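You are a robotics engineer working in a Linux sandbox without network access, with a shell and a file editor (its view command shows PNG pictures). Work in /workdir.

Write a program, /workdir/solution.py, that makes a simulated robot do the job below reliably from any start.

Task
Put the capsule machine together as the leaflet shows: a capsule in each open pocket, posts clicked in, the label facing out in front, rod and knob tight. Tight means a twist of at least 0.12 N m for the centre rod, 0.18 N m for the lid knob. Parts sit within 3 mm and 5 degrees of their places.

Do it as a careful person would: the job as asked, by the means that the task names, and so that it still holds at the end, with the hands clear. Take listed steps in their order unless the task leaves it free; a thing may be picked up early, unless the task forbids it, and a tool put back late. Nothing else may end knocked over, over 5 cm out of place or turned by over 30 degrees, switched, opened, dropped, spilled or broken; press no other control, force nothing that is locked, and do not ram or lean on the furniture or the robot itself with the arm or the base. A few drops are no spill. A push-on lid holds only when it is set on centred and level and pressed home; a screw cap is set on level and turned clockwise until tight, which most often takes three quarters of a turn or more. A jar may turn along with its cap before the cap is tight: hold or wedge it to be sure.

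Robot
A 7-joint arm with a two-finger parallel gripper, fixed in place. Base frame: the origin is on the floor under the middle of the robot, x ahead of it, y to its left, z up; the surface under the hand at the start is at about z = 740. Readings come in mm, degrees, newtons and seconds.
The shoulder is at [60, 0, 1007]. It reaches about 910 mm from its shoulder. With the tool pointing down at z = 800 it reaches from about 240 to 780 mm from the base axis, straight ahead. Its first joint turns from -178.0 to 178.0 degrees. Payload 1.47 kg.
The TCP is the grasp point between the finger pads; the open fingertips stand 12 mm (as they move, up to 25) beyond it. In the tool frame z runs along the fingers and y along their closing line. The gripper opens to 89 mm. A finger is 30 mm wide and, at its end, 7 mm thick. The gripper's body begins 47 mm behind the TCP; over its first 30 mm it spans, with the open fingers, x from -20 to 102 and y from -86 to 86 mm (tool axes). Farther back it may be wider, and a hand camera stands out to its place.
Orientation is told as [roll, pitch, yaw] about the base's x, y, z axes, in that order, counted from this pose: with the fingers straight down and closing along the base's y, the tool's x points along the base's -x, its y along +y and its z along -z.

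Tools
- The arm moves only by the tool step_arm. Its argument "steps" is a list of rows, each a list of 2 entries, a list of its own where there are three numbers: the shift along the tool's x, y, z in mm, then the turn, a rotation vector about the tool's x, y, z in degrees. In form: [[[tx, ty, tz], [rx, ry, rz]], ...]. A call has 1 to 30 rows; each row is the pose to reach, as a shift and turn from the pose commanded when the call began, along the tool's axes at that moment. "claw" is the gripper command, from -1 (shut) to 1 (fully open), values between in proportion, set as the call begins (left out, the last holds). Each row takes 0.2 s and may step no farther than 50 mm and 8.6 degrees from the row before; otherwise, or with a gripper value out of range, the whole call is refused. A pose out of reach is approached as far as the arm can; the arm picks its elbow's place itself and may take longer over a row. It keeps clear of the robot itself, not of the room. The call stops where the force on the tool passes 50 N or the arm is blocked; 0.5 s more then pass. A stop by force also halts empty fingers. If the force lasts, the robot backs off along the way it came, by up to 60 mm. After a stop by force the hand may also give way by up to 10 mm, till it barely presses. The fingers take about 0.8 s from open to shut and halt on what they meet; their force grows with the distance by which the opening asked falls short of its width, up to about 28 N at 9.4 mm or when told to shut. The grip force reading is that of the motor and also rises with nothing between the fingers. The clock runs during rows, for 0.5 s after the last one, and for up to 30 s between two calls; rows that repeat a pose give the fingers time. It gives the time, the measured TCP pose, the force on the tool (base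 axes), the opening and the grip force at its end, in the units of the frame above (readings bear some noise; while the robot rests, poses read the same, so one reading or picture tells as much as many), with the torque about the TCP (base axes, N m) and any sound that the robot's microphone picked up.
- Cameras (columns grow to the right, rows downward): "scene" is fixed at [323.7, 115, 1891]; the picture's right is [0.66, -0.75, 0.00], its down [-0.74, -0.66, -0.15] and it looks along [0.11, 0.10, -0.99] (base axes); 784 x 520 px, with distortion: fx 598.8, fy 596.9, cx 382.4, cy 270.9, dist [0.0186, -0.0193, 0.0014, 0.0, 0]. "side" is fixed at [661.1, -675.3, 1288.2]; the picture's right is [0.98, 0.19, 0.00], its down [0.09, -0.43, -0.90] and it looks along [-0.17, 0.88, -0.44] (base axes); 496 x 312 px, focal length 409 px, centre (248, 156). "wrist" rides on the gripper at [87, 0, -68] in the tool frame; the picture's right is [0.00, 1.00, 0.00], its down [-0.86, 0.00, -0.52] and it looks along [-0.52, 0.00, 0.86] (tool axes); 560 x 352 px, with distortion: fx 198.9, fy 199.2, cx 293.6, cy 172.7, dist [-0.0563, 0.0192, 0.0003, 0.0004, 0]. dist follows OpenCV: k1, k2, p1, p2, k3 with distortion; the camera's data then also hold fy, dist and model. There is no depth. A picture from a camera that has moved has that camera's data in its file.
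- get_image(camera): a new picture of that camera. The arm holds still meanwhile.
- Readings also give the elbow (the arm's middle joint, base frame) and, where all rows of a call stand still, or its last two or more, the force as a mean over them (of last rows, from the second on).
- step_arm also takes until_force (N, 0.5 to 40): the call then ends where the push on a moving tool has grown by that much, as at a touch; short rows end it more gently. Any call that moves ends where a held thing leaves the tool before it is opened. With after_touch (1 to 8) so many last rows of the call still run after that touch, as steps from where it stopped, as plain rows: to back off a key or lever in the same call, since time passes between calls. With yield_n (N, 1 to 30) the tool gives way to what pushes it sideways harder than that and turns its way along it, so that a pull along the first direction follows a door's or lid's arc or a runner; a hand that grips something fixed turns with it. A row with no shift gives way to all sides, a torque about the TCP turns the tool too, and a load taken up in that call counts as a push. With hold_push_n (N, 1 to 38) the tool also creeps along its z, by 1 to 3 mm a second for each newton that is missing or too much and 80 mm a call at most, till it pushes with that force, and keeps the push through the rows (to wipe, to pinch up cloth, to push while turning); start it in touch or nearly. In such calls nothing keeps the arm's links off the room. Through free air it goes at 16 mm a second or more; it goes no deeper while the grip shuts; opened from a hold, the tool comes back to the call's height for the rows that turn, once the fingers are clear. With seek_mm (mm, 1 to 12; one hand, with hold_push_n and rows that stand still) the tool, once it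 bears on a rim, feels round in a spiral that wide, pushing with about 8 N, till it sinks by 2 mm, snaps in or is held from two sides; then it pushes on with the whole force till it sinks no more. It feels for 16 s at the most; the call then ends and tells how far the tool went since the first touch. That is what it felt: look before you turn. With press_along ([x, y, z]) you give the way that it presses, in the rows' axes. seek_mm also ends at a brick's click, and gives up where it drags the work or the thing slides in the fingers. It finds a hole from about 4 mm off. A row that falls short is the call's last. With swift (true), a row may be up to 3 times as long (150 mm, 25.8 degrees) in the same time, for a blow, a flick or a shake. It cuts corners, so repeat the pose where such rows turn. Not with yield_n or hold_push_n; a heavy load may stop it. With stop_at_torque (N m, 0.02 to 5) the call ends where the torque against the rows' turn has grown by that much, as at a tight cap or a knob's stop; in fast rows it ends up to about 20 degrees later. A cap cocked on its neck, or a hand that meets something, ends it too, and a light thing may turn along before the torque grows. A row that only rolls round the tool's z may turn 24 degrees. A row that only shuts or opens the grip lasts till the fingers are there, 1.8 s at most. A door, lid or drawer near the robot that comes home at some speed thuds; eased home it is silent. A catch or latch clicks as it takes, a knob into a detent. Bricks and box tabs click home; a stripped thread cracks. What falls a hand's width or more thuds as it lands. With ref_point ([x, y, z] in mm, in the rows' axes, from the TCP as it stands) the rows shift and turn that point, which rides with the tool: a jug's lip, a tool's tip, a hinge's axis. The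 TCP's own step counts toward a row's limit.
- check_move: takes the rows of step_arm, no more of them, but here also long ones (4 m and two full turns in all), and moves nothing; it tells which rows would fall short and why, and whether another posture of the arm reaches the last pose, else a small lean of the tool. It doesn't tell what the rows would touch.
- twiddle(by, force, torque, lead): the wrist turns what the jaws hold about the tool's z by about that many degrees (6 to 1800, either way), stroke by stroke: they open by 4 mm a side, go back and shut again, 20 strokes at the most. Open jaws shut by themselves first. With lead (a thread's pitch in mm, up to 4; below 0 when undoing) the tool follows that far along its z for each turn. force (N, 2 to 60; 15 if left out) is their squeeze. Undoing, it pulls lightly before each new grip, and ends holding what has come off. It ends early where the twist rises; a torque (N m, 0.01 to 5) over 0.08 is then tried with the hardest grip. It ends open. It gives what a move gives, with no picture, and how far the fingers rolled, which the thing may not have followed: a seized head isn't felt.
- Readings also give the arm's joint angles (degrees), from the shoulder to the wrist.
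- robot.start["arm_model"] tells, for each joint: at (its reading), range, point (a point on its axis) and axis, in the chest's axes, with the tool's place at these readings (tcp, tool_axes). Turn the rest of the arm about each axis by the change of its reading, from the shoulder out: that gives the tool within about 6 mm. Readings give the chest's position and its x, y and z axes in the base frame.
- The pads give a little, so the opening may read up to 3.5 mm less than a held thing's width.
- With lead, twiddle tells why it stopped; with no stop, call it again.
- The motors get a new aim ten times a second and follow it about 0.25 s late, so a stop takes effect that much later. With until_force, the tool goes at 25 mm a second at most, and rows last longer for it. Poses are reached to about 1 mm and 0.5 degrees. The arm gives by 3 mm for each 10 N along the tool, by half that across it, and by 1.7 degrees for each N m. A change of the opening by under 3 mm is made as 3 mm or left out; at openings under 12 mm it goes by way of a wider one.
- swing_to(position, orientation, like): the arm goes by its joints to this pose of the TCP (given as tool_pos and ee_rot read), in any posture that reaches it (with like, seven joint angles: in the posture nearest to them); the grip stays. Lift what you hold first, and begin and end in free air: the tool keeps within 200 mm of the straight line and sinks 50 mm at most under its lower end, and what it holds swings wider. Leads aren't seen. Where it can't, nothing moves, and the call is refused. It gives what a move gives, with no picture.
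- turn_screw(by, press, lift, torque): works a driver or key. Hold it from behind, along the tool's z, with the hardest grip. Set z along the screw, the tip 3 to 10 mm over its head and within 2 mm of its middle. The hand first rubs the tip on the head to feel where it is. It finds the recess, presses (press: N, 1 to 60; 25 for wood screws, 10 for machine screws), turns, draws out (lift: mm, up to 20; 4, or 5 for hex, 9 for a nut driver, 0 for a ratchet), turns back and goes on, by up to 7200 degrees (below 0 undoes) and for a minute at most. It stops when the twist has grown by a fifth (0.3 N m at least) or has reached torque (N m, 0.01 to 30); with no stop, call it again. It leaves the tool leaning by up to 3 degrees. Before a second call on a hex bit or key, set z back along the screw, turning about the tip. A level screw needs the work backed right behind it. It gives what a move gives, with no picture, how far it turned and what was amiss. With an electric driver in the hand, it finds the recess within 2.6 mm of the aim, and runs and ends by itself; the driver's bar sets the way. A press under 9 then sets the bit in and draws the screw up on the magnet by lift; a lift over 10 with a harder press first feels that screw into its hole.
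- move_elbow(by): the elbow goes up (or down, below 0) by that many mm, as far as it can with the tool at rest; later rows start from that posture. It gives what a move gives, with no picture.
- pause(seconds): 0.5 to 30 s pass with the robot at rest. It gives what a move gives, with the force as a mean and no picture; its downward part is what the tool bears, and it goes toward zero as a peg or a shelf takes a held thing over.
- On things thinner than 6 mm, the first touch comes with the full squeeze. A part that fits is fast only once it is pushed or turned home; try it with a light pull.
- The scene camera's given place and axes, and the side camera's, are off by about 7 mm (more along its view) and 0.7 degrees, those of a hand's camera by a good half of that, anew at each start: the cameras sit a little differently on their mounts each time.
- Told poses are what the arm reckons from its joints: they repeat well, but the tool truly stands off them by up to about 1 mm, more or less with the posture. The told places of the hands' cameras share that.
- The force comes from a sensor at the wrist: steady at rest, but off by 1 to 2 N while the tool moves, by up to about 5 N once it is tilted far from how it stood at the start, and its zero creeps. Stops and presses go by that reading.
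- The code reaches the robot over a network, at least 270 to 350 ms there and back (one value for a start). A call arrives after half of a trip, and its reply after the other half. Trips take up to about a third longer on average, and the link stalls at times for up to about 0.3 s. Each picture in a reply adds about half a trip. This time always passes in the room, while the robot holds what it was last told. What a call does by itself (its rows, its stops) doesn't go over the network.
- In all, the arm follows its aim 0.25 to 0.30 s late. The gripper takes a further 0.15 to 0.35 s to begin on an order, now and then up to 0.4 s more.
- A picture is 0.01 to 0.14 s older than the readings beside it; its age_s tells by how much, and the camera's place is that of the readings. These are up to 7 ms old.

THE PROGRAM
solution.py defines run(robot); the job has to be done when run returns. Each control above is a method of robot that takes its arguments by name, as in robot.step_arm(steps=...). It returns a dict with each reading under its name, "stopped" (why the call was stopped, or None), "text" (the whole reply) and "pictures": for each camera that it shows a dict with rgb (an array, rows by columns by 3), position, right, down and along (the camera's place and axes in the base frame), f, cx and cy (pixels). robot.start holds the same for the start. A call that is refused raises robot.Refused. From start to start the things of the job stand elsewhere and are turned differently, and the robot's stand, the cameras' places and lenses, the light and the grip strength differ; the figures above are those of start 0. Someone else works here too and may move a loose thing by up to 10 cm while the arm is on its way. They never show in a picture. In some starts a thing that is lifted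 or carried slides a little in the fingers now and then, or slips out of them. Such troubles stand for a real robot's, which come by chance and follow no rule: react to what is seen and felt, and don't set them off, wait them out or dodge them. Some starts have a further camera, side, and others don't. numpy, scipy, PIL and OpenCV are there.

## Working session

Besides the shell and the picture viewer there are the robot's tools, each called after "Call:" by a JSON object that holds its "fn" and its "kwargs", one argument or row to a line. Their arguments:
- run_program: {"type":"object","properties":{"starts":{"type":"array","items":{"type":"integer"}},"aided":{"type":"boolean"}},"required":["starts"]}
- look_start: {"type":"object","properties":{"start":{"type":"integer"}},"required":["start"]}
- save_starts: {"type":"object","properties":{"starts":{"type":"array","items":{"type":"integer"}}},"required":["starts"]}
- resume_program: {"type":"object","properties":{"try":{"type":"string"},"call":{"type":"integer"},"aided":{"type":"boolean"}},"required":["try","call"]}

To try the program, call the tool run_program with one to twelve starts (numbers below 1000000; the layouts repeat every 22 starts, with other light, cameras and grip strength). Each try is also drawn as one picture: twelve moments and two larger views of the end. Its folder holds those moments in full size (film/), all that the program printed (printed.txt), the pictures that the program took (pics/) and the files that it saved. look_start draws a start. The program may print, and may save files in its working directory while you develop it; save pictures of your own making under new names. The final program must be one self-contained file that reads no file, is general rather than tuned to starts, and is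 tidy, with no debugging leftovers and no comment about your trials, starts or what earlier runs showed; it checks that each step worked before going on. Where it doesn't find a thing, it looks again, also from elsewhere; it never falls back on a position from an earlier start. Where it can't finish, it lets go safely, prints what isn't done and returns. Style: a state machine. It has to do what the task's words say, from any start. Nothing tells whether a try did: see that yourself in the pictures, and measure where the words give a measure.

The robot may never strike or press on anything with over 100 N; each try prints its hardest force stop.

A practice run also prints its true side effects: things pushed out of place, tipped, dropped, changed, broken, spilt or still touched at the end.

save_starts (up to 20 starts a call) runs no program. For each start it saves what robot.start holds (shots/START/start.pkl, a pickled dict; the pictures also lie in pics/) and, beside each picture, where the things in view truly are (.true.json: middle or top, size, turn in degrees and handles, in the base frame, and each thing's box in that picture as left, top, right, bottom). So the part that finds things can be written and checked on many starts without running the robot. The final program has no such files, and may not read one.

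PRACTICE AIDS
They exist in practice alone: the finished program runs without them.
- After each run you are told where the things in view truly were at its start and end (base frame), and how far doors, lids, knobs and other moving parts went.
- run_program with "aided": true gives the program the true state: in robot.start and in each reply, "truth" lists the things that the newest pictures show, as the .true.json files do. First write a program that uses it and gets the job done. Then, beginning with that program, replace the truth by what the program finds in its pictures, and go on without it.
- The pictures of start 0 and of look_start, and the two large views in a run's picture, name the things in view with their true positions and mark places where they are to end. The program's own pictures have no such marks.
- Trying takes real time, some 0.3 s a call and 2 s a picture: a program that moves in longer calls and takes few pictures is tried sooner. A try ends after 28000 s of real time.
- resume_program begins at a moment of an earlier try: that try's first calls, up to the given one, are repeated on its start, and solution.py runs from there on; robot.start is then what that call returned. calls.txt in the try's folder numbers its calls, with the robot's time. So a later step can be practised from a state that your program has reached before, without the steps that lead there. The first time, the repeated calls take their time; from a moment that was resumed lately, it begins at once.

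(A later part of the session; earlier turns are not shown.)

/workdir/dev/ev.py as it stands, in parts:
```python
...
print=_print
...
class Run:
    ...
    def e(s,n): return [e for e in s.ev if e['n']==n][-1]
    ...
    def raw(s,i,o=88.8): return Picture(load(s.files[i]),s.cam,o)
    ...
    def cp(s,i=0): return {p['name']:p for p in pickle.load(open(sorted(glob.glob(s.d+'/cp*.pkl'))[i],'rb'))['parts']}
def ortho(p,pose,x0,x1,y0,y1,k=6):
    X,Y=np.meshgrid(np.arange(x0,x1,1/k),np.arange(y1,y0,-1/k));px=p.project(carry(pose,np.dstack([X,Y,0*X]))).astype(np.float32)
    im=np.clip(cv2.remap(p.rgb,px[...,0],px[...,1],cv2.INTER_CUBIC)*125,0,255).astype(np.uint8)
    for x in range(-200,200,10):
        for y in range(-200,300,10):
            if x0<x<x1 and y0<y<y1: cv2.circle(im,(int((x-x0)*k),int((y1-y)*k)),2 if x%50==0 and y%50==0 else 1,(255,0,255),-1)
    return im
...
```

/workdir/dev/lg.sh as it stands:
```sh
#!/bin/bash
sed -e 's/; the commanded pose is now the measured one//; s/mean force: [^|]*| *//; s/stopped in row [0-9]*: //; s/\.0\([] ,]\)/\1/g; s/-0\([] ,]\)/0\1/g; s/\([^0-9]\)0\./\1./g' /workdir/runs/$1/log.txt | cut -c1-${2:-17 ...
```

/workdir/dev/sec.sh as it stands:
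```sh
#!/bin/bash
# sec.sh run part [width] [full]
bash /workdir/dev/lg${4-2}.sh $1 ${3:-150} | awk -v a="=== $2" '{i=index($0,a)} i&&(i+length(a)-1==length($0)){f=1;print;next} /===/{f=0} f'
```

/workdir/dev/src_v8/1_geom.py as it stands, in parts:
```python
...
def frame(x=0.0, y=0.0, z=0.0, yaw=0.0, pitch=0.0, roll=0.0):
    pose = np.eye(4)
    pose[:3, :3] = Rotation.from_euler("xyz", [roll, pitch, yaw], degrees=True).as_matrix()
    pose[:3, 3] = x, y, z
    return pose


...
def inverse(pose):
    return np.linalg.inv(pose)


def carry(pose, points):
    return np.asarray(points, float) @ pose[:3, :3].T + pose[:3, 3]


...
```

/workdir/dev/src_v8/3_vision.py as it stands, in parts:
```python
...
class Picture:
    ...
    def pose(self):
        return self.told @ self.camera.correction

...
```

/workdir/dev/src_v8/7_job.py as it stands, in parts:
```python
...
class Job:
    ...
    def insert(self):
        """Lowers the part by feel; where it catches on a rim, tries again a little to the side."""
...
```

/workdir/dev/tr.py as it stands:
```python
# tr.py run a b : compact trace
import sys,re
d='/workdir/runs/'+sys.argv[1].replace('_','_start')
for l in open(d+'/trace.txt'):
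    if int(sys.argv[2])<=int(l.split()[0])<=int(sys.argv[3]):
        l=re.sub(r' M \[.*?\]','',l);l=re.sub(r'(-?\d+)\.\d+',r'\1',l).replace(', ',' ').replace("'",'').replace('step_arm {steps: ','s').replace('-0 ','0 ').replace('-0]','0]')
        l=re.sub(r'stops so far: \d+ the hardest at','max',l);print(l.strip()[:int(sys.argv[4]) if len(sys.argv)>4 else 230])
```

```bash
cd /workdir && grep -n "passed\|force" runs/034_start154/log.txt runs/034_start156/log.txt | cut -c1-300; bash dev/sec.sh 034_start154 "deck plate" 170; bash dev/sec.sh 034_start157 "capsule wheel" 170 | head -50
```

```text
runs/034_start154/log.txt:133:229@506 twiddle 972.6 mean force: [-0.5, 0.09, -0.2] | fingers rolled: 900.0 | strokes: 7
runs/034_start154/log.txt:134:230@567 twiddle 969.5 mean force: [-0.19, -0.01, -0.37] | fingers rolled: 900.0 | strokes: 7
runs/034_start154/log.txt:135:231@606   ! twiddle mean force: [-0.56, -0.12, -0.3] | fingers rolled: 388.0 | strokes: 5 | stopped: the twist at the wrist rose to the torque asked for
runs/034_start154/log.txt:136:231@606 twiddle 967.9 mean force: [-0.56, -0.12, -0.3] | fingers rolled: 388.0 | strokes: 5 | stopped: the twist at the wrist rose to the torque asked for
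runs/034_start154/log.txt:153:282@698   ! step_arm heard: snap | stops so far: 1, the hardest at 59 N | stopped in row 2: the force on the tool passed its limit at 59 N (the readings are from after the stop); the commanded pose is now the measured one
runs/034_start154/log.txt:272:545@1276 twiddle 989.0 mean force: [0.24, -0.57, -0.93] | stops so far: 1, the hardest at 59 N | fingers rolled: 900.0 | strokes: 7
runs/034_start154/log.txt:273:546@1303   ! twiddle mean force: [0.49, -0.45, -0.14] | stops so far: 1, the hardest at 59 N | fingers rolled: 177.0 | strokes: 4 | stopped: the twist at the wrist rose to the torque asked for
runs/034_start154/log.txt:274:546@1303 twiddle 988.0 mean force: [0.49, -0.45, -0.14] | stops so far: 1, the hardest at 59 N | fingers rolled: 177.0 | strokes: 4 | stopped: the twist at the wrist rose to the torque asked for
runs/034_start156/log.txt:105:174@406 twiddle 970.9 mean force: [-0.17, -0.11, 0.94] | fingers rolled: 900.0 | strokes: 7
runs/034_start156/log.txt:106:175@467 twiddle 968.5 mean force: [0.04, -0.33, 1.41] | fingers rolled: 900.0 | strokes: 7
runs/034_start156/log.txt:107:176@532 twiddle 966.0 mean force: [-0.44, -0.34, 0.94] | fingers rolled: 656.0 | strokes: 8
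runs/034_start156/log.txt:108:177@598 twiddle 966.2 mean force: [-0.48, -0.45, 1.3] | fingers rolled: 900.0 | strokes: 6
runs/034_start156/log.txt:109:178@664 twiddle 964.8 mean force: [-0.75, -0.83, 1.6] | fingers rolled: 900.0 | strokes: 6
runs/034_start156/log.txt:171:328@933   ! step_arm heard: snap | stops so far: 1, the hardest at 50 N | stopped in row 2: the force on the tool passed its limit at 50 N (the readings are from after the stop); the commanded pose is now the measured one
runs/034_start156/log.txt:247:502@1342 twiddle 988.7 mean force: [-0.42, -0.03, 0.82] | stops so far: 1, the hardest at 50 N | fingers rolled: 900.0 | strokes: 7
runs/034_start156/log.txt:248:503@1376   ! twiddle mean force: [-0.51, -0.25, 0.9] | stops so far: 1, the hardest at 50 N | fingers rolled: 176.0 | strokes: 5 | stopped: the twist at the wrist rose to the torque asked for
runs/034_start156/log.txt:249:503@1376 twiddle 988.8 mean force: [-0.51, -0.25, 0.9] | stops so far: 1, the hardest at 50 N | fingers rolled: 176.0 | strokes: 5 | stopped: the twist at the wrist rose to the torque asked for
51@110 === deck plate
51@110 plan grip [0 0 33 / 0 0 180] pinch [ . 15.] 
54@117 close q 1.00 change [-.8 .2 0 / 0 0 0] at [430.8 445.4 740 / 0 0 126.9]
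58@124 grip w 20 F [-.1, -.3, .5] miss [ .9  .3 -.1]
59@126 lifted F [0, .2, -1.1]
63@135 inhand q .95 [0 .2 .6 / .1 .1 .1] slid q .87 [0 .2 .6 / .1 0 .1] w 20.0
65@140 sunk [.1 -.2 5.4 / -.3 0 .2] F [.4, -.8, .8]
67@143 sunk [1.1 .1 5.8 / .3 -.1 -.3] F [-.2, 0, .6]
   ...(13) 89@179 sunk [-1.6 1.2 6.3 / .2 .1 .2] F [-.4, -.3, 1]
deck plate: it does not go in
91@180 inhand q .96 [.1 .2 .7 / .1 .2 0] slid q .93 [0 .2 .7 / .2 .1 0] w 20.0
93@185 sunk [.1 .2 5.6 / .1 -.1 .2] F [-.2, -.2, .3]
95@188 sunk [1.1 .2 6.1 / .2 -.4 .1] F [-.4, .2, 0]
   ...(13) 117@226 sunk [-.3 .8 .5 / .1 -.3 -.2] F [-.5, -.3, .2]
121@231 placed q .97 [-1.2 1.1 0 / 0 0 -.2]
81@159 === capsule wheel
81@159 plan grip [0 0 37.7 / 0 0 0] pinch [ . 16.] 
84@165 close q .95 change [.1 -.2 0 / 0 0 -.1] at [349.9 191.9 740 / 0 0 52.8]
88@173 grip w 28.8 F [.5, -.4, -.3] miss [-.1  .  -.1]
89@175 lifted F [.4, -.2, -.5]
93@184 inhand q .90 [-.3 -.1 .1 / .1 .2 0] slid q .82 [-.2 0 0 / .1 0 0] w 28.8
95@190 sunk [-.4 .2 4.9 / 0 -.2 .2] F [1.5, .5, .7]
99@195 placed q .68 [.5 .4 0 / 0 0 -.6]
102@202 top 3.1 F [.1, -.3, .5] lean 0
capsule wheel: it does not go all the way in
110@213 machine q .69 [-.1 .1 0 / 0 0 -.1]
116@226 search .91 [495 282.5 841 / -2.3 .2 -45]
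116@226 confirm .94 [495.3 282.8 851.6 / -177.4 0 135]
116@226 slide 7 of 7 opening 0 to [450.7 336.8 851.6 / -177.4 0 135]
121@251 slid [3.1 .2] F [0, -.3, .1]
capsule wheel: it was slid into the open
129@263 machine q .59 [-.4 .2 0 / 0 0 .1]
135@277 search .94 [494.8 285.4 839 / .1 .1 -46.1]
141@292 confirm .93 [494.7 285.3 849 / 179.4 -.4 133.8]
capsule wheel: there is no way to grip it
147@314 machine q .78 [0 .2 0 / 0 0 0]
153@327 search .93 [494.7 285.5 838.8 / .5 .7 -46.1]
153@327 confirm .95 [494.7 285.4 849.4 / -179.8 .3 -46.1]
capsule wheel: there is no way to grip it
159@351 machine q .81 [-.4 .5 0 / 0 0 .1]
165@363 search .95 [494.7 285.2 848.8 / -179.3 .7 -46.1]
165@363 confirm .94 [494.7 285.2 848.8 / -179.4 .8 -46.1]
capsule wheel: there is no way to grip it
171@388 machine q .76 [-.1 .4 0 / 0 0 .1]
177@402 search .93 [494.9 285.5 849.1 / -179.8 .5 -46.1]
177@402 confirm .94 [494.9 285.5 849 / -179.9 .3 -46.1]
capsule wheel: there is no way to grip it
183@426 machine q .77 [.1 -.1 0 / 0 0 .1]
189@438 search .91 [494.7 285.3 849.3 / -179.8 .3 -46.1]
189@438 confirm .94 [494.6 285.3 849.1 / -179.6 .5 -46.1]
capsule wheel: there is no way to grip it
195@463 machine q .81 [-.4 .6 0 / 0 0 .1]
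201@476 search .95 [494.7 285.4 849 / -179.3 .5 -46.2]
201@476 confirm .95 [494.7 285.4 849 / -179.3 .4 -46.2]
capsule wheel: there is no way to grip it
207@500 machine q .77 [.1 .3 0 / 0 0 0]
213@513 search .94 [494.8 285.3 848.9 / -179.6 .2 -46.1]
213@513 confirm .94 [494.9 285.3 848.9 / -179.7 .2 -46.1]
capsule wheel: there is no way to grip it
219@537 machine q .79 [-.2 0 0 / 0 0 .1]
225@549 search .92 [494.8 285.4 848.9 / -179.3 .2 -46]
225@549 confirm .95 [494.8 285.4 849 / -179.6 .3 -46.2]
capsule wheel: there is no way to grip it
231@571 machine q .78 [-.3 .2 0 / 0 0 .1]
237@583 search .94 [494.7 285.4 838.8 / .4 .5 -46.2]
```

```bash
cd /workdir && python3 dev/tr.py 034_154 274 286 200; python3 dev/tr.py 034_156 322 330 200; grep -h "press F" runs/03[0-4]*/log.txt | awk '{print int($6+0)}' | sort -n | uniq -c | tr '\n' ';'; echo; head -3 runs/034_start159/calls.txt | cut -c1-600; head -12 runs/034_start153/calls.txt | cut -c1-300; python3 dev/tr.py 034_153 1 14 220
```

```text
274 s(1 [[0 0 0] [0 0 0]]) claw: -1} -> t 685 [390 270 1006] [0 0 -136] F [0 0 0] w 0 q [54 -9 -14 120 -2 68 -2] mean force: [0 0 0]
275 s(2 [[0 0 32] [0 0 0]])} -> t 687 [389 270 973] [0 0 -136] F [0 0 0] w 0 q [54 -8 -14 124 -2 63 -2]
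276 s(20 [[0 0 24] [0 0 0]]) until_force: 3} -> t 690 [390 270 965] [0 0 -136] F [0 0 0] w 0 q [54 -7 -14 125 -2 62 -2] stopped in row 11: TOUCH
277 s(2 [[0 0 3] [0 0 0]])} -> t 691 [390 270 965] [0 0 -136] F [-1 -1 4] w 0 q [54 -8 -14 125 -2 62 -2]
278 s(2 [[0 0 3] [0 0 0]])} -> t 692 [391 271 965] [0 0 -136] F [-1 -1 8] w 0 q [54 -7 -14 125 -2 62 -2]
279 s(2 [[0 0 3] [0 0 0]])} -> t 694 [391 272 965] [0 0 -136] F [-1 -1 14] w 0 q [54 -7 -14 125 -2 61 -2]
280 s(2 [[0 0 3] [0 0 0]])} -> t 695 [392 272 965] [0 0 -136] F [-2 -1 18] w 0 q [54 -7 -14 125 -2 61 -2]
281 s(2 [[0 0 3] [0 0 0]])} -> t 696 [392 273 965] [0 0 -136] F [-2 -1 22] w 0 q [54 -7 -14 125 -2 61 -2]
282 s(2 [[0 0 3] [0 0 0]])} -> t 698 [392 271 964] [0 0 -136] F [0 0 1] w 0 q [54 -7 -14 125 -2 61 -2] heard: snap | max 59 N | stopped in row 2: the force on the tool passed its limit at 59 N (the re
283 s(1 [[0 0 -4] [0 0 0]])} -> t 699 [392 271 967] [0 0 -136] F [0 0 0] w 0 q [54 -7 -14 125 -2 62 -2] max 59 N
284 s(20 [[0 0 24] [0 0 0]]) until_force: 3} -> t 701 [392 271 964] [0 0 -136] F [0 0 0] w 0 q [53 -7 -14 125 -2 61 -2] max 59 N | stopped in row 6: TOUCH
285 s(3 [[0 0 -40] [0 0 0]])} -> t 702 [392 271 1004] [0 0 -136] F [0 0 0] w 0 q [53 -9 -13 120 -2 68 -2] max 59 N
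286 s(1 [[0 0 0] [0 0 0]]) claw: 1} -> t 705 [392 271 1004] [0 0 -136] F [0 0 0] w 88 q [53 -9 -13 120 -2 68 -2] mean force: [0 0 0] | max 59 N
322 s(20 [[0 0 24] [0 0 0]]) until_force: 3} -> t 925 [485 252 965] [0 0 -159] F [0 0 1] w 0 q [47 5 -17 111 1 64 9] stopped in row 11: TOUCH
323 s(2 [[0 0 3] [0 0 0]])} -> t 926 [485 251 965] [0 0 -159] F [0 0 5] w 0 q [47 5 -17 111 1 63 9]
324 s(2 [[0 0 3] [0 0 0]])} -> t 927 [485 252 965] [0 0 -159] F [0 -1 9] w 0 q [47 5 -17 111 1 63 9]
325 s(2 [[0 0 3] [0 0 0]])} -> t 929 [486 252 965] [0 0 -159] F [-1 -1 14] w 0 q [47 5 -17 111 1 63 9]
326 s(2 [[0 0 3] [0 0 0]])} -> t 930 [487 252 965] [0 0 -159] F [-1 -1 18] w 0 q [47 5 -17 111 1 63 9]
327 s(2 [[0 0 3] [0 0 0]])} -> t 931 [488 253 965] [0 0 -159] F [-1 -1 22] w 0 q [47 5 -17 111 1 63 9]
328 s(2 [[0 0 3] [0 0 0]])} -> t 933 [486 252 964] [0 0 -159] F [0 0 1] w 0 q [47 5 -17 111 1 63 9] heard: snap | max 50 N | stopped in row 2: the force on the tool passed its limit at 50 N (the readi
329 s(1 [[0 0 -4] [0 0 0]])} -> t 934 [487 253 968] [0 0 -159] F [0 0 1] w 0 q [47 5 -17 111 1 63 9] max 50 N
330 s(20 [[0 0 23] [0 0 0]]) until_force: 3} -> t 936 [487 253 964] [0 0 -159] F [0 0 2] w 0 q [47 5 -16 111 1 63 9] max 50 N | stopped in row 6: TOUCH
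      2 1;      1 2;      2 11;      5 12;      9 13;     11 14;     12 15;      9 16;      8 17;     12 18;     11 19;     18 20;      5 21;      9 22;     13 23;     15 24;     13 25;      9 26;     14 27;     10 28;      1 30;      1 40;
1 7.2 s step_arm
2 12.7 s step_arm
3 13.9 s move_elbow
1 7.4 s step_arm
2 8.6 s step_arm
3 11.9 s swing_to
4 13.7 s swing_to
5 14.0 s get_image
6 15.9 s swing_to
7 16.2 s get_image
8 18.1 s swing_to
9 18.4 s get_image
10 23.6 s swing_to
11 23.9 s get_image
12 27.1 s swing_to
2 s(30 [[54 101 -125] [27 -15 -99]])} -> t 7 [477 53 1153] [-25 9 99] F [0 0 0] w 88 q [-54 -48 41 122 35 69 57]
3 s(28 [[-139 20 50] [19 -5 -97]])} -> t 8 [477 54 1153] [-25 10 100] F [0 0 0] w 88 q [-54 -48 41 122 34 69 56] out of reach approached as far as the arm can: row 2 (row 2: the arm would meet the robots body; short by 4
4 swing_to {} -> t 11 [457 118 1150] [-20 26 149] F [0 0 0] w 88 q [-10 -39 20 131 16 53 29]
5 swing_to {} -> t 13 [430 235 1075] [0 32 -147] F [0 0 0] w 88 q [31 -31 0 140 0 37 0]
7 swing_to {} -> t 15 [498 -27 1076] [0 32 176] F [0 0 0] w 88 q [-3 -31 0 141 0 37 0]
9 swing_to {} -> t 18 [398 -280 1076] [0 32 140] F [0 0 0] w 88 q [-38 -31 0 140 0 37 0]
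11 swing_to {} -> t 23 [559 -202 950] [0 15 -64] F [0 0 0] w 88 q [-27 23 1 87 8 81 -143]
13 swing_to {} -> t 27 [546 -175 953] [0 0 -155] F [0 0 0] w 88 q [-16 9 -3 107 0 63 -45]
```

```bash
cd /workdir && bash dev/sec.sh 034_start153 "coin drawer" 170; bash dev/sec.sh 034_start160 "coin drawer" 170; for s in 150 151 152 153 154 155 156 157 158 160 161; do echo $s $(bash dev/lg.sh 034_start$s 100 | awk '/===/{if(n)printf "%s%d ",substr(p,1,4),n; p=$3 $4;n=0} / sunk /{n++}'); done; grep -h -A14 "=== capsule wheel" runs/0[23]*/log.txt | grep " sunk " | awk '{print int($5+0)}' | sort -n | uniq -c | tr '\n' ';'
```

```text
18@34 === coin drawer
18@34 plan grip [0 0 76.7 / 0 0 0] pinch [ . 13.] 
20@42 close q .87 change [-.2 -.3 0 / 0 0 .2] at [341.1 -259.3 740 / 0 0 78.8]
24@50 grip w 6 F [.4, 0, -.2] miss [-.2 -.   .1]
25@51 lifted F [.3, .5, -.5]
29@57 inhand q .43 [-.5 0 -.1 / 0 .1 0] slid q .52 [0 0 2.3 / 0 2.8 0] w 6.0
32@64 sunk [-.2 0 84.9 / 0 0 0] F [-.2, .1, 1.2]
35@68 sunk [1.1 -.3 84.9 / .2 0 .1] F [-.1, .7, .9]
   ...(13) 68@116 sunk [-1.6 -.1 83.7 / -.5 .3 -.4] F [.2, .1, .3]
coin drawer: it does not go in
70@117 inhand q .57 [.8 0 .4 / 0 -.1 0] slid q .77 [0 0 2.6 / 0 0 0] w 6.0
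73@123 sunk [-.4 .2 84.7 / .2 .2 0] F [-.5, .7, 2.1]
76@128 sunk [.6 -.7 84.7 / -.3 -.2 0] F [-.6, .2, 1.9]
   ...(4) 82@142 sunk [-1.3 -1.2 2.9 / -.2 .2 0] F [0, -.1, .4]
86@147 placed q .49 [-1 -.5 0 / 0 0 .8]
19@37 === coin drawer
19@37 plan grip [0 0 76.7 / 0 0 0] pinch [ . 13.] 
21@47 close q .90 change [.5 0 0 / 0 0 -.1] at [611 -354.1 740 / 0 0 171.8]
25@56 grip w 6 F [0, -.1, -.2] miss [-.4  .   .1]
26@57 lifted F [.1, 0, -.6]
30@65 inhand q .15 [-.1 0 -.1 / 0 0 0] slid q .50 [0 0 -1.6 / 0 2.7 0] w 6.0
33@72 sunk [.3 .3 84.8 / .3 -.1 -.2] F [-.2, .2, .7]
36@76 sunk [.7 -.5 84.9 / -.2 -.1 -.2] F [-.6, -.2, 1.2]
   ...(13) 69@126 sunk [-1 1 83.5 / 0 -.6 .3] F [.2, -.3, 0]
coin drawer: it does not go in
71@128 inhand q .75 [-.1 0 -.2 / 0 0 0] slid q .90 [.2 0 -1 / 0 0 0] w 6.0
74@134 sunk [-.1 .2 84.9 / .1 .3 -.2] F [-.4, -.4, .9]
77@139 sunk [1.5 .1 85.1 / 0 .1 .2] F [.1, 0, .2]
   ...(25) 146@240 sunk [-2.3 1.3 81.3 / .1 .2 .1] F [-.2, 0, 1]
coin drawer: it does not go in
150@253 inhand q .02 [.1 0 0 / 0 0 0] slid q .80 [-.2 0 -2.1 / 0 -7.7 0] w 6.0
152@260 sunk [-.7 .2 .2 / 0 .3 0] F [0, .1, -.1]
coin drawer: it was put down for a new grip
161@273 machine q .92 [0 .4 0 / 0 0 0]
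168@287 search .77 [741.8 77.6 740 / 0 0 179.9]
168@287 confirm .76 [741.7 77.6 740 / 0 0 180]
168@287 plan grip [0 0 76.7 / 0 0 0] pinch [ . 13.] 
170@297 close q .94 change [.4 .1 0 / 0 0 0] at [741.4 77.5 740 / 0 0 180]
174@305 grip w 6 F [0, .2, -.2] miss [-.3  .2  . ]
175@307 lifted F [.2, 0, -.8]
177@311   ! step_arm heard: thud | the held thing left the tool
coin drawer: it slipped out of the fingers
186@324 machine q .92 [.1 .3 0 / 0 0 0]
197@345 search .47 .79 [625.7 -68.4 745.7 / -6.8 -1.9 -113.4]
205@370 confirm .70 [625.5 -68.2 745.4 / -7 -1.8 -113]
205@370 plan grip [0 0 76.7 / 0 0 0] pinch [ . 13.] 
209@380 close q .76 change [.8 .9 -.1 / 1 -.8 -.6] at [626 -69.3 745.2 / -6 -2.7 -113.5]
213@389 grip w 6 F [.3, .2, -.5] miss [ .1 -.6  .1]
214@390 lifted F [.1, .1, -1]
219@402 inhand q .68 [-.7 0 -.2 / 0 .1 0] slid q .66 [-.1 0 1 / 0 1.4 0] w 6.0
222@414 sunk [-.5 -.2 .2 / -.1 -.1 .2] F [.3, .3, 0]
226@419 placed q .62 [-.5 .3 0 / 0 0 -.2]
150 coin1 coin1 deck1 caps1 brus1 caps1 caps1 caps1 cent1 post1 post1 post1 post1 fron1 plai1 plai1 plai2 lid1
151 coin1 coin1 deck1 caps1 brus1 caps1 caps1 caps1 cent1 post1 post1 post1 post1 fron1 plai1 plai1 plai4 lid5
152 coin1 coin1 deck4 caps1 brus1 caps1 caps1 caps1 cent1 post1 post1 post1 post1 fron1 plai1 plai1 plai1 lid1
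153 coin17 coin1 deck5 caps1 brus1 caps1 caps1 caps1 cent1 post1 post1 post1 post1 fron1 plai1 plai2 plai1 lid1
154 coin1 coin1 deck26 caps1 brus1 caps1 caps1 caps1 cent1 post1 post1 post1 post1 fron1 plai1 plai1 plai2 lid1
155 coin1 coin1 deck4 caps1 brus1 caps1 caps1 caps1 cent1 post1 post1 post1 post1 fron1 plai1 plai1 plai1 lid1
156 coin1 coin1 deck1 caps1 brus1 caps1 caps1 caps1 cent1 post1 post1 post1 post1 fron1 plai1 plai1 plai1 lid3
157 coin1 coin1 deck8 caps2 brus1 caps1 caps1 caps1 cent1 post1 post1 post1 post1 fron1 plai2 plai1 plai1 lid8
158 coin1 coin1 deck1 caps1 brus1 caps1 caps1 caps1 cent1 post1 post1 post1 post1 fron1 plai1 plai1 plai1 lid1
160 coin40 coin3 deck1 caps1 brus1 caps1 caps1 caps1 cent1 post1 post1 post1 post1 fron1 plai1 plai1 plai2 lid1
161 coin1 coin1 deck1 caps1 brus1 caps1 caps1 caps1 cent1 post1 post1 post1 post1 fron1 plai1 plai2 plai1 lid4
     43 0;      1 1;      1 2;      1 4;
```

```bash
cd /workdir && sed -n '/^def fit_in_hand/,/^$/p' dev/src/3_vision.py; sed -n '/^def refine/,/^def /p' dev/src/3_vision.py | head -60; cat dev/zoom.py; grep -h -A9 "=== coin drawer" runs/0[23]*/log.txt | grep inhand | cut -d' ' -f3- | cut -c1-110 | head -60
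```

```text
def fit_in_hand(picture, shape, held, pinch, doubt, may_sink):
    """A held part's pose in the tool's frame.

def refine(pictures, shape, pose, spread=(5, 5, 0, 0, 0, 5), others=(), axes=None, reaches=(3, 2, 1.5, 1.2)):
    """Fits a thing's pose, letting it shift along and turn about axes (the base's if left out)."""
    if axes is None:
        axes = frame(*carry(pose, [0, 0, shape.middle[2]]))
    views = [(p, *visible_edges(p, shape, pose, others)) for p in pictures]
    cameras, rest = [inverse(p.pose) @ axes for p in pictures], inverse(axes) @ pose
    values, support = fit_edges(views, lambda v: [c @ twist(v) @ rest for c in cameras], spread, reaches)
    return axes @ twist(values) @ rest, support


def colour_worth(pictures, shape, pose, others=()):
# zoom.py cols half run:n[:tag] ... : crops round the fitted pose, raw and overlaid
import sys;sys.path.insert(0,'/workdir/dev')
from ev import *
ims=[];h=int(sys.argv[2]);R={}
for a in sys.argv[3:]:
    s,n,*t=a.split(':');r=R.setdefault(s,None) or Run(s.replace('_','_start'));R[s]=r
    e=[e for e in r.ev if e['n']==int(n) and e['fits'] and (not t or e['tag']==t[0])][-1];p=r.pic(int(n));sh,pose=e['fits'][0];sh=SHAPES[sh]
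    u,v=p.project(carry(pose,sh.middle)[None])[0].astype(int);k=max(2,round(190/h))
    for f in ([],[(sh,pose)]):
        im=cv2.copyMakeBorder(overlay(p,f,k),*[h*k]*4,0)[v*k:(v+2*h)*k,u*k:(u+2*h)*k].copy();im=cv2.resize(im,(380,380));cv2.putText(im,a,(4,16),0,.5,(255,255,0),1);ims.append(im)
c=int(sys.argv[1])
while len(ims)%c: ims.append(ims[0]*0)
cv2.imwrite('/workdir/m.png',np.vstack([np.hstack(ims[i:i+c]) for i in range(0,len(ims),c)])[...,::-1])
q 0.41 [-0.3 -0.0 -0.3 / -0.0 0.0 0.0] slid q 0.53 [-0.2 0.0 -4.8 / -0.0 0.0 0.0] w 6.1
q 0.68 [-0.5 -0.0 -0.0 / -0.0 0.1 0.0] slid q 0.59 [-0.5 -0.0 -0.1 / -0.0 0.1 0.0] w 6.0
q 0.71 [-0.7 -0.0 -0.2 / -0.0 0.1 0.0] slid q 0.58 [-0.3 -0.0 -1.7 / -0.0 0.0 0.0] w 5.9
q 0.65 [-0.2 0.0 0.1 / 0.0 0.0 -0.0] slid q 0.85 [-0.4 0.0 0.9 / -0.0 0.0 -0.0] w 6.0
q 0.15 [-0.7 0.0 -0.2 / 0.0 0.1 -0.0] slid q 0.52 [-0.1 0.0 -3.6 / 0.0 0.0 -0.0] w 5.9
q 0.74 [-0.4 0.0 -0.1 / 0.0 0.0 -0.0] slid q 0.66 [-0.3 0.0 -0.4 / 0.0 0.0 -0.0] w 5.9
q 0.70 [-0.9 -0.0 -0.5 / -0.0 0.1 0.0] slid q 0.61 [0.0 -0.0 -0.7 / -0.1 1.4 0.1] w 5.9
q 0.64 [-0.3 -0.0 -0.1 / 0.0 0.0 0.0] slid q 0.63 [-0.3 0.0 0.1 / 0.0 0.0 -0.0] w 5.9
q 0.59 [-0.3 0.0 -0.0 / -0.0 0.0 -0.0] slid q 0.55 [-0.1 0.0 0.1 / 0.0 0.7 -0.0] w 6.0
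q 0.78 [-0.5 -0.0 -0.2 / -0.0 0.1 0.1] slid q 0.68 [-0.3 -0.0 -0.9 / -0.0 0.0 0.0] w 6.1
q 0.60 [-0.0 -0.0 -0.0 / -0.0 0.0 0.0] slid q 0.80 [-0.0 0.0 2.9 / -0.0 -0.0 0.1] w 6.0
q 0.70 [-0.2 -0.0 0.0 / -0.0 0.0 0.0] slid q 0.61 [-0.2 -0.0 0.1 / -0.0 0.0 0.0] w 6.0
q 0.46 [-0.2 -0.0 -0.2 / 0.0 0.0 -0.0] slid q 0.48 [-0.1 -0.0 -5.2 / -0.0 0.0 0.0] w 6.1
q 0.29 [-0.4 -0.0 -0.3 / -0.0 0.0 0.0] slid q 0.82 [-3.5 -0.0 2.2 / -0.0 -0.5 0.0] w 6.1
q 0.67 [-0.4 -0.0 0.0 / -0.0 0.1 0.0] slid q 0.64 [-0.5 -0.0 0.2 / -0.0 0.1 0.0] w 6.0
q 0.69 [-0.6 -0.0 -0.2 / -0.0 0.1 0.0] slid q 0.64 [-0.0 -0.0 0.2 / -0.0 1.2 0.0] w 5.9
q 0.71 [0.2 -0.0 0.3 / 0.0 -0.0 -0.0] slid q 0.85 [-0.2 -0.0 1.3 / -0.0 0.0 0.0] w 6.0
q 0.68 [-0.2 -0.0 -0.3 / -0.0 -0.0 0.0] slid q 0.55 [0.0 0.0 -5.0 / 0.0 -0.0 -0.0] w 5.9
q 0.77 [-0.3 0.0 -0.0 / 0.0 0.0 -0.0] slid q 0.68 [-0.3 0.0 0.1 / 0.0 0.0 -0.0] w 5.9
q 0.74 [-0.4 0.0 -0.0 / -0.0 0.0 -0.0] slid q 0.67 [-0.1 0.0 0.1 / 0.0 0.6 -0.0] w 6.0
q 0.45 [-0.5 -0.0 -0.0 / -0.0 0.1 0.0] slid q 0.71 [0.1 0.0 2.8 / -0.0 -0.0 0.0] w 6.0
q 0.74 [0.0 -0.0 0.2 / 0.0 -0.0 -0.0] slid q 0.83 [-0.2 0.0 0.8 / 0.0 0.0 -0.0] w 5.9
q 0.74 [-0.8 -0.0 -0.3 / -0.0 0.1 0.1] slid q 0.57 [-0.4 -0.0 -1.7 / 0.0 0.0 -0.0] w 6.1
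q 0.87 [0.0 -0.0 0.1 / 0.0 0.0 -0.0] slid q 0.86 [-0.1 0.0 0.5 / 0.0 0.0 -0.0] w 6.1
q 0.72 [-1.0 -0.0 -0.5 / -0.0 0.1 0.0] slid q 0.51 [-0.2 0.0 -3.1 / 0.0 0.0 -0.0] w 5.9
q 0.88 [-0.2 -0.0 0.0 / -0.0 0.0 0.1] slid q 0.84 [-0.2 -0.0 0.1 / -0.1 0.0 0.1] w 5.9
q 0.71 [-0.6 0.0 -0.2 / 0.0 0.1 -0.0] slid q 0.59 [-0.2 -0.0 -1.4 / -0.0 0.0 0.0] w 5.9
q 0.91 [-0.3 0.0 0.0 / 0.0 0.0 -0.0] slid q 0.88 [-0.4 0.0 0.4 / 0.0 0.1 -0.0] w 6.0
q 0.74 [-0.5 -0.0 -0.3 / -0.0 0.1 0.0] slid q 0.63 [-0.1 0.0 -1.4 / 0.0 0.0 0.0] w 6.1
q 0.76 [-0.4 -0.0 -0.1 / -0.0 0.0 0.0] slid q 0.68 [-0.3 -0.0 -0.1 / -0.0 0.0 0.0] w 6.1
q 0.77 [-0.7 -0.0 -0.2 / -0.0 0.1 0.0] slid q 0.67 [-0.4 -0.0 -0.9 / 0.0 0.1 -0.0] w 5.9
q 0.74 [0.1 -0.0 0.0 / 0.0 -0.0 0.0] slid q 0.77 [-0.2 -0.0 2.2 / 0.0 0.0 0.0] w 5.9
q 0.72 [-0.7 0.0 -0.2 / 0.0 0.1 -0.0] slid q 0.56 [-0.2 0.0 -2.3 / 0.0 0.0 -0.0] w 5.9
q 0.69 [-0.3 -0.0 -0.0 / -0.0 0.0 0.0] slid q 0.81 [-0.5 0.0 1.0 / 0.0 0.1 -0.0] w 5.9
q 0.87 [-0.2 -0.0 0.0 / 0.0 0.0 0.0] slid q 0.79 [-0.2 0.0 -0.0 / 0.0 0.0 0.0] w 6.1
q 0.87 [-0.4 -0.0 -0.1 / -0.1 0.0 0.1] slid q 0.79 [-0.2 -0.0 -0.4 / -0.0 0.0 0.1] w 5.9
q 0.18 [-0.8 -0.0 -0.3 / -0.0 0.1 0.0] slid q 0.58 [-0.2 0.0 1.3 / 0.0 2.0 -0.1] w 6.0
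q 0.73 [-0.4 -0.0 -0.0 / -0.1 0.1 0.1] slid q 0.61 [-0.4 -0.0 -0.1 / -0.1 0.1 0.1] w 5.9
q 0.93 [-0.7 -0.0 -0.1 / -0.0 0.1 0.1] slid q 0.76 [-0.5 -0.0 -0.8 / -0.0 0.1 0.0] w 6.1
q 0.17 [-0.5 0.0 -0.1 / 0.0 0.1 -0.0] slid q 0.55 [-0.2 -0.0 2.0 / -0.0 2.0 0.0] w 5.9
q 0.43 [-0.5 0.0 -0.1 / 0.0 0.1 -0.0] slid q 0.52 [0.0 0.0 2.3 / -0.0 2.8 0.0] w 6.0
q 0.73 [-0.6 0.0 -0.2 / 0.0 0.1 -0.0] slid q 0.63 [-0.4 0.0 -0.6 / 0.0 0.1 -0.0] w 6.0
q 0.78 [-0.5 -0.0 -0.3 / -0.0 0.1 0.1] slid q 0.69 [-0.2 -0.0 -1.0 / -0.0 0.0 0.0] w 6.0
q 0.77 [-0.7 0.0 -0.2 / 0.0 0.1 -0.0] slid q 0.59 [-0.2 -0.0 -2.0 / -0.0 0.0 0.0] w 5.9
q 0.69 [-0.5 -0.0 -0.1 / -0.0 0.1 0.0] slid q 0.62 [-1.0 -0.0 1.6 / -0.0 0.6 0.0] w 5.9
q 0.66 [-0.5 -0.0 -0.3 / -0.0 0.1 0.1] slid q 0.67 [-0.1 -0.0 -1.1 / -0.0 0.0 0.0] w 5.9
q 0.15 [-0.1 -0.0 -0.1 / 0.0 0.0 -0.0] slid q 0.50 [0.0 -0.0 -1.6 / -0.0 2.7 0.0] w 6.0
q 0.86 [-0.2 0.0 0.2 / 0.0 0.0 -0.0] slid q 0.80 [-0.3 0.0 0.5 / 0.0 0.0 -0.0] w 5.9
```

```bash
cd /workdir && python3 - <<'E'
import cv2,numpy as np
fs=['153/o029','153/o070','160/o030','160/o071','160/o150','150/']
import glob
ims=[]
for f in fs:
    s,n=f.split('/');g=sorted(glob.glob(f'runs/034_start{s}/{n or "o"}*inhand.jpg'))[0];im=cv2.imread(g);ims.append(im[100:620,330:850])
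cv2.imwrite('m.png',np.vstack([np.hstack(ims[:3]),np.hstack(ims[3:])]))
E
```

```text
(no output)
```

View /workdir/m.png

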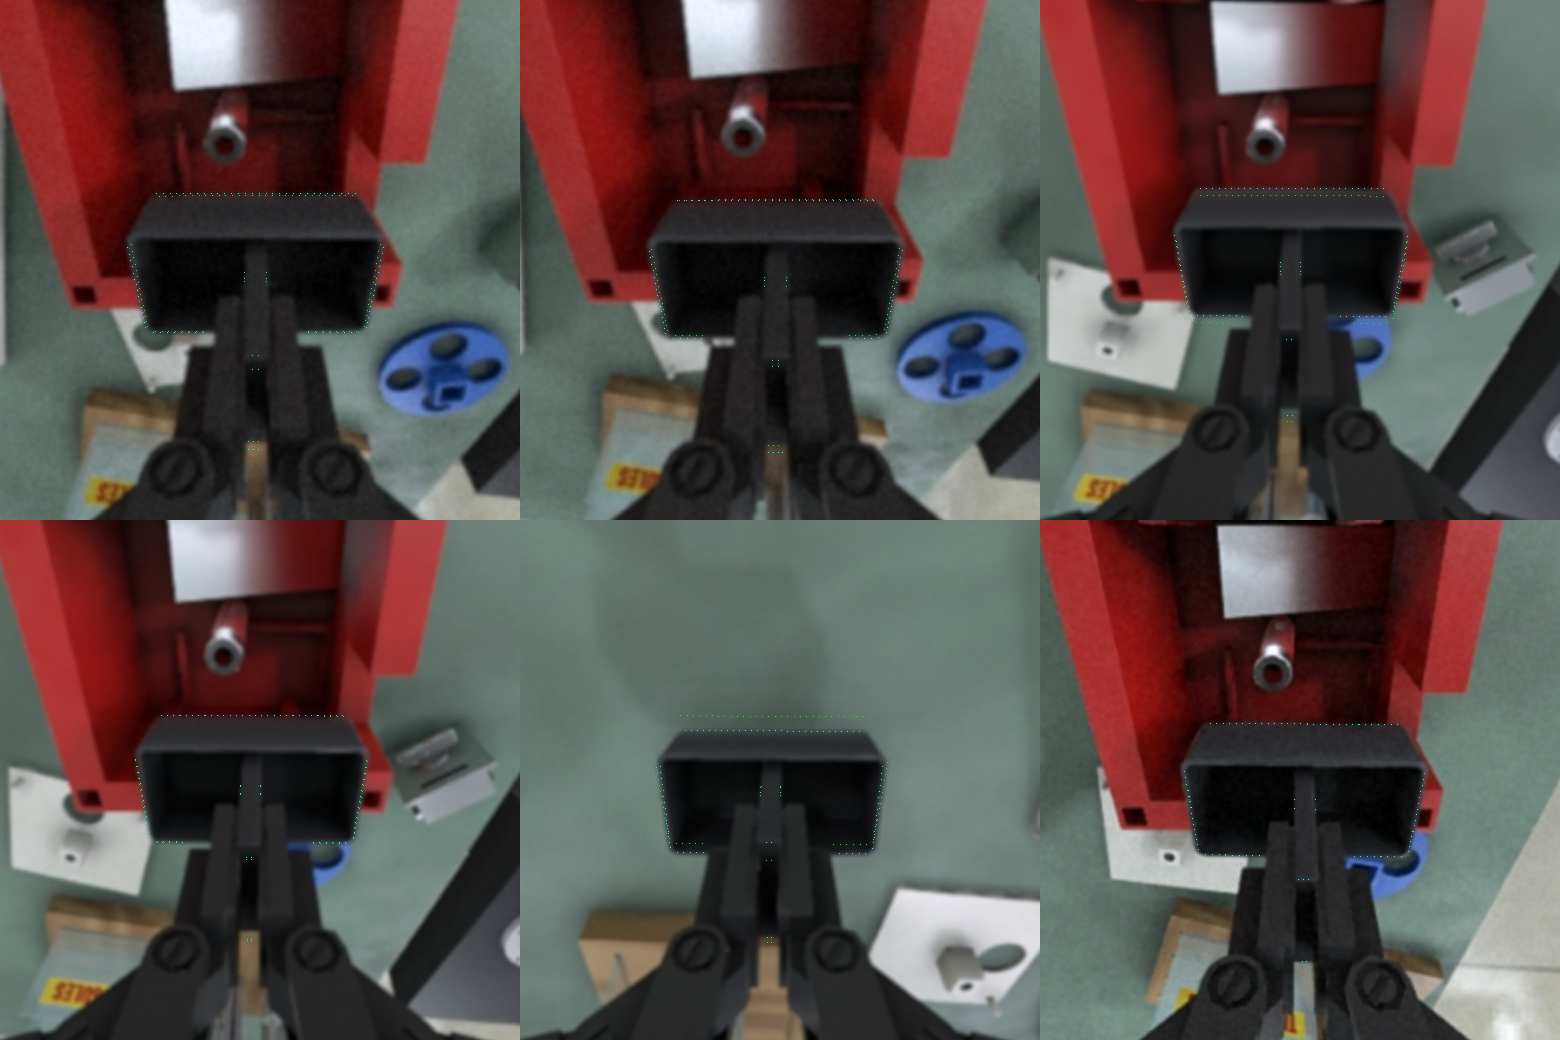

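```bash
cd /workdir && grep -n "^def fit_in_hand" -A32 dev/src/3_vision.py; python3 - <<'E'
import sys;sys.path.insert(0,'/workdir/dev')
from ev import *
r=Run('034_start150');B=r.cp(0)['machine body']['pose']
ims=[]
for i in range(3,9):
    p=r.raw(i);e=carry(inverse(B),p.pose[:3,3]);print(i,e)
    if np.hypot(*e[:2])<170:
        im=ortho(p,B@frame(z=94),-85,85,-85,85,4);ims.append(np.uint8(255*(im/255)**.6))
ims=ims[:4]
while len(ims)<4: ims.append(ims[0]*0)
cv2.imwrite('m.png',np.vstack([np.hstack(ims[:2]),np.hstack(ims[2:])])[...,::-1])
E
```

```text
330:def fit_in_hand(picture, shape, held, pinch, doubt, may_sink):
331-    """A held part's pose in the tool's frame.
332-
333-    One view tells little along its line of sight. So a move between the pads is believed only
334-    where it fits clearly better than none, and a slide downward most readily."""
335-    gripped, axes = picture.tool @ held, picture.tool @ pinch
336-    axes = axes @ frame(pitch=np.degrees(np.arctan2(axes[2, 0], axes[2, 2])))
337-    is_broad = shape in (MECHANISM, DECK, WHEEL, BRUSH, LID)
338-    crosswise = abs(shape.all_edges[:, 3:6] @ held[1, :3]) > 0.5
339-    drawn = shape if is_broad else shape.drawn_as(shape.all_edges[crosswise & (shape.all_edges[:, 6] == 0)])
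340-
341-    def fit(start, across, down, swing, cost):
342-        spread = (across, 0.5, down, 0.2, swing, 0.2 * bool(shape.symmetry))
343-        pose, quality = refine([picture], drawn, start, spread, axes=axes, reaches=(2, 1.5, 1.2))
344-        change = inverse(axes) @ pose @ inverse(gripped) @ axes
345-        cost += abs(np.r_[change[[0, 2], 3], turn_of(change)[1]]) @ [0.02, 0.004, 0.008]
346-        return pose, quality - doubt * cost
347-
348-    pose, worth = fit(gripped, 1, 0.5, 0.7, 0) if is_broad else fit(gripped, 0.3, 0.3, 0.1, 0)
349-    swung = [axes @ frame(pitch=pitch) @ inverse(axes) @ gripped for pitch in range(-30, 31)]
350-    fits = [fit(start, 0.3 + across, 2 if may_sink else 0.5, swing, 0.03 + 0.12 * max(across, swing))
351-            for across, (starts, swing) in itertools.product((0, 1), (([gripped], 0.1), (swung, 1)))
352-            for start in search(picture, drawn, starts, 12, 4, (axes[:3, [0, 2]] * [across, may_sink]).T)]
353-    slid, slid_worth = max(fits, key=lambda entry: entry[1], default=(pose, 0))
354-    log(f"inhand q {worth:.2f} {show(inverse(axes) @ pose @ inverse(gripped) @ axes)} slid q {slid_worth:.2f} {show(inverse(axes) @ slid @ inverse(gripped) @ axes)} w {picture.opening}", [picture], [(shape, pose), (shape, slid)])  #D
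355-    if shape is not PANE and slid_worth > max(worth, 0.45):
356-        return inverse(picture.tool) @ slid
357-    return inverse(picture.tool) @ pose if is_broad and worth > 0.55 else held
358-
359-
3 [-381.4  -158.11  434.64]
4 [-26.33 -19.34 291.81]
5 [-36.02  72.46 275.75]
6 [ 35.5   16.11 292.01]
7 [ 44.81 -75.03 276.14]
8 [  68.95 -110.73  212.34]
```

View /workdir/m.png

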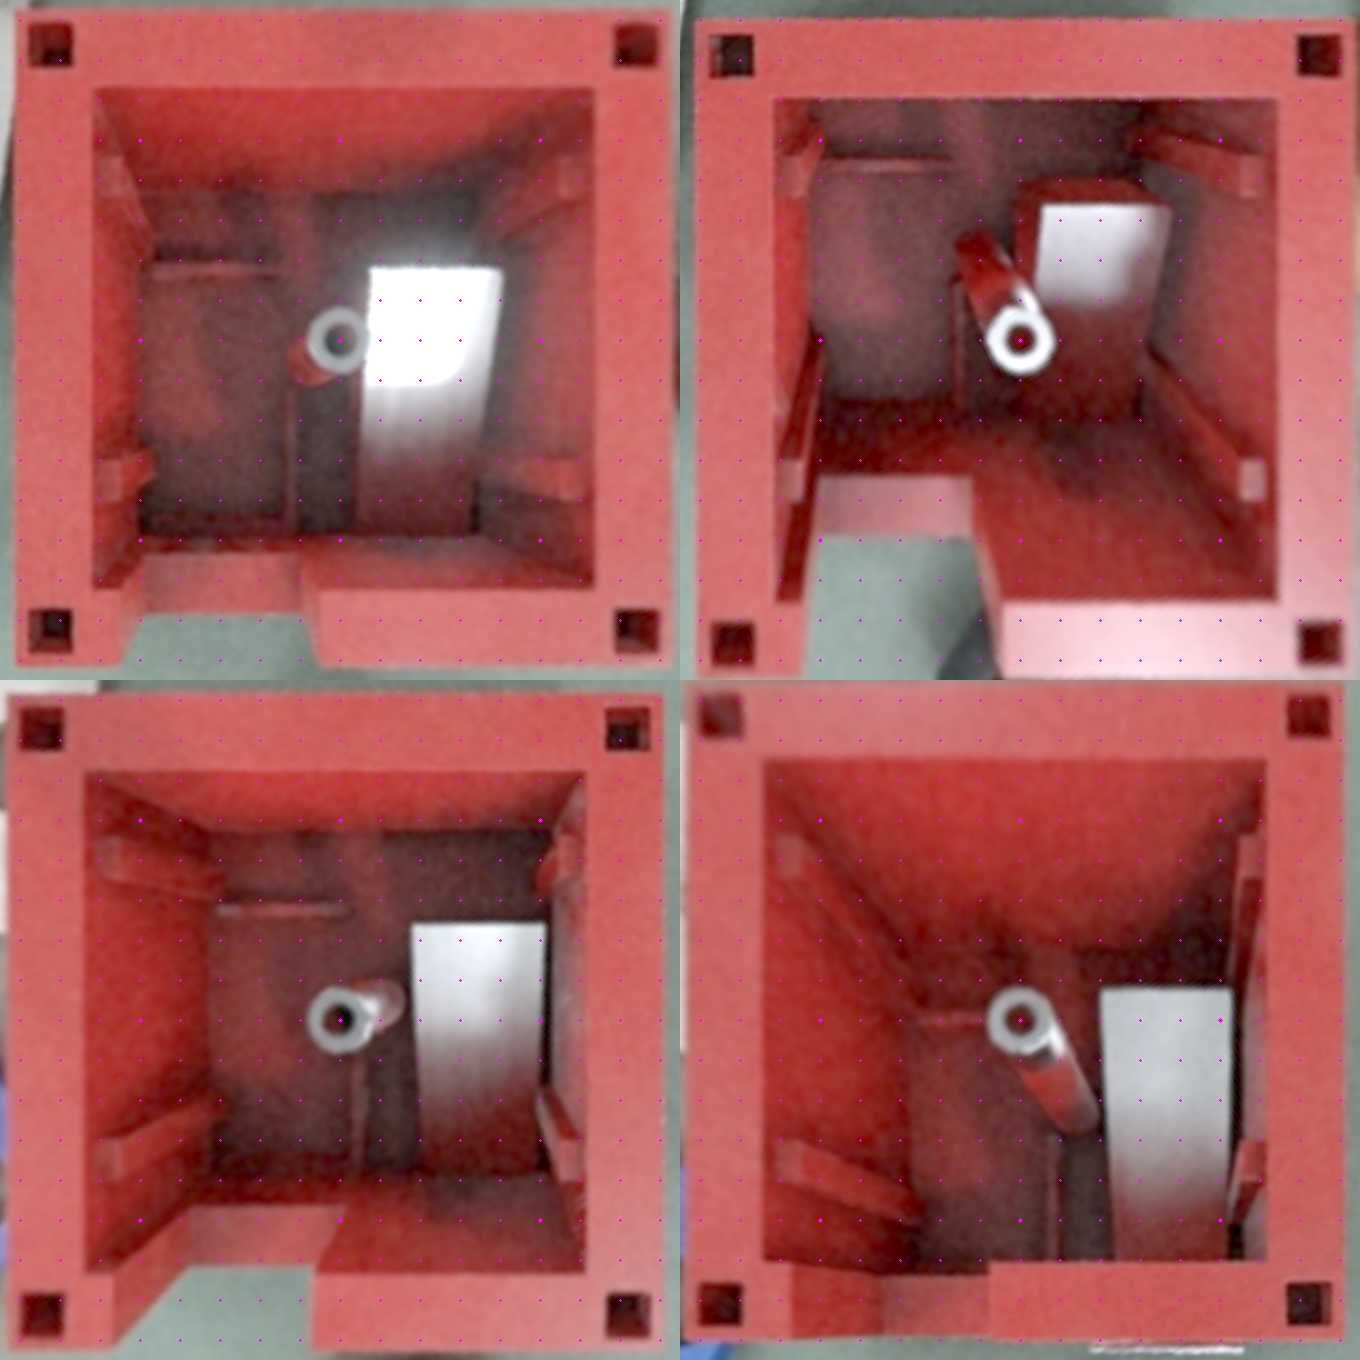

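```bash
cd /workdir && for f in runs/0[23]*/log.txt; do awk -v f=$f '/=== coin drawer/{on=1;next} /===/{on=0} on&&/ sunk /{n++; if(n==1)first=$5; last=$3" "$4" "$5} on&&/inhand/&&!h{h=$0} END{split(h,a," "); if(n>1||(h!=""&&a[4]<0.5)) print substr(f,6,13),n,first,last,substr(h,index(h,"q"),100)}' $f; done; echo; for f in runs/03*/log.txt; do awk '/=== deck/{on=1;next} /===/{on=0} on&&/ sunk /{n++; last=$3" "$4" "$5} on&&/placed/{p=$5" "$6" "$11} END{if(n>2) print n,last,"|",p}' $f; done
```

```text
020_start36/l 1 -4.6 [-0.3 -0.2 -4.6 q 0.41 [-0.3 -0.0 -0.3 / -0.0 0.0 0.0] slid q 0.53 [-0.2 0.0 -4.8 / -0.0 0.0 0.0] w 6.1
020_start43/l 1 -3.4 [0.0 0.2 -3.4 q 0.15 [-0.7 0.0 -0.2 / 0.0 0.1 -0.0] slid q 0.52 [-0.1 0.0 -3.6 / 0.0 0.0 -0.0] w 5.9
030_start36/l 2 -5.3 [-0.2 -0.3 2.0 q 0.46 [-0.2 -0.0 -0.2 / 0.0 0.0 -0.0] slid q 0.48 [-0.1 -0.0 -5.2 / -0.0 0.0 0.0] w 6.1
030_start55/l 1 2.9 [-0.4 0.3 2.9 q 0.45 [-0.5 -0.0 -0.0 / -0.0 0.1 0.0] slid q 0.71 [0.1 0.0 2.8 / -0.0 -0.0 0.0] w 6.0
033_start131/ 15 84.1 [-3.4 -1.8 2.3 q 0.39 [-0.9 -0.0 -0.4 / -0.0 0.1 0.0] slid q 0.57 [-0.0 0.0 1.2 / -0.0 2.4 0.0] w 6.1
033_start138/ 1 2.0 [-0.2 -0.1 2.0 q 0.18 [-0.8 -0.0 -0.3 / -0.0 0.1 0.0] slid q 0.58 [-0.2 0.0 1.3 / 0.0 2.0 -0.1] w 6.0
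034_start152/ 1 2.6 [-0.2 -0.2 2.6 q 0.17 [-0.5 0.0 -0.1 / 0.0 0.1 -0.0] slid q 0.55 [-0.2 -0.0 2.0 / -0.0 2.0 0.0] w 5.9
034_start153/ 17 84.9 [-1.3 -1.2 2.9 q 0.43 [-0.5 0.0 -0.1 / 0.0 0.1 -0.0] slid q 0.52 [0.0 0.0 2.3 / -0.0 2.8 0.0] w 6.0
034_start160/ 40 84.8 [-0.5 -0.2 0.2 q 0.15 [-0.1 -0.0 -0.1 / 0.0 0.0 -0.0] slid q 0.50 [0.0 -0.0 -1.6 / -0.0 2.7 0.0] w 6.0

4 [-0.6 0.3 0.2 | [-0.8 0.4 0.1]
14 [0.3 0.5 0.2 | [0.6 1.0 0.0]
13 [-1.0 0.8 0.6 | [-1.6 1.2 -0.2]
18 [-0.0 1.2 0.8 | [0.2 0.1 0.2]
33 [0.3 1.3 0.2 | [0.9 1.2 -0.0]
24 [0.6 0.8 -0.1 | [0.7 0.9 -0.1]
153 [-0.7 0.3 0.5 | 
8 [0.3 1.3 1.5 | [0.2 -0.6 -0.3]
8 [-0.1 1.7 0.3 | [0.2 -0.1 0.2]
192 [0.5 -3.2 0.5 | 
167 [-0.2 -0.2 -0.0 | 
5 [-0.6 0.9 0.6 | [-0.2 -0.0 -0.1]
5 [0.5 0.5 0.4 | [0.7 1.0 -0.1]
5 [0.9 0.7 1.2 | [-0.1 -0.3 -0.2]
4 [0.2 -1.2 -0.0 | 
4 [-0.8 0.8 0.7 | [-1.0 -0.2 -0.0]
5 [0.6 0.7 0.4 | [-1.0 0.8 0.1]
26 [-0.3 0.8 0.5 | [-1.2 1.1 -0.2]
4 [-0.9 0.6 0.2 | [0.1 0.7 -0.2]
8 [0.5 0.5 3.1 | [0.3 -1.2 0.4]
```

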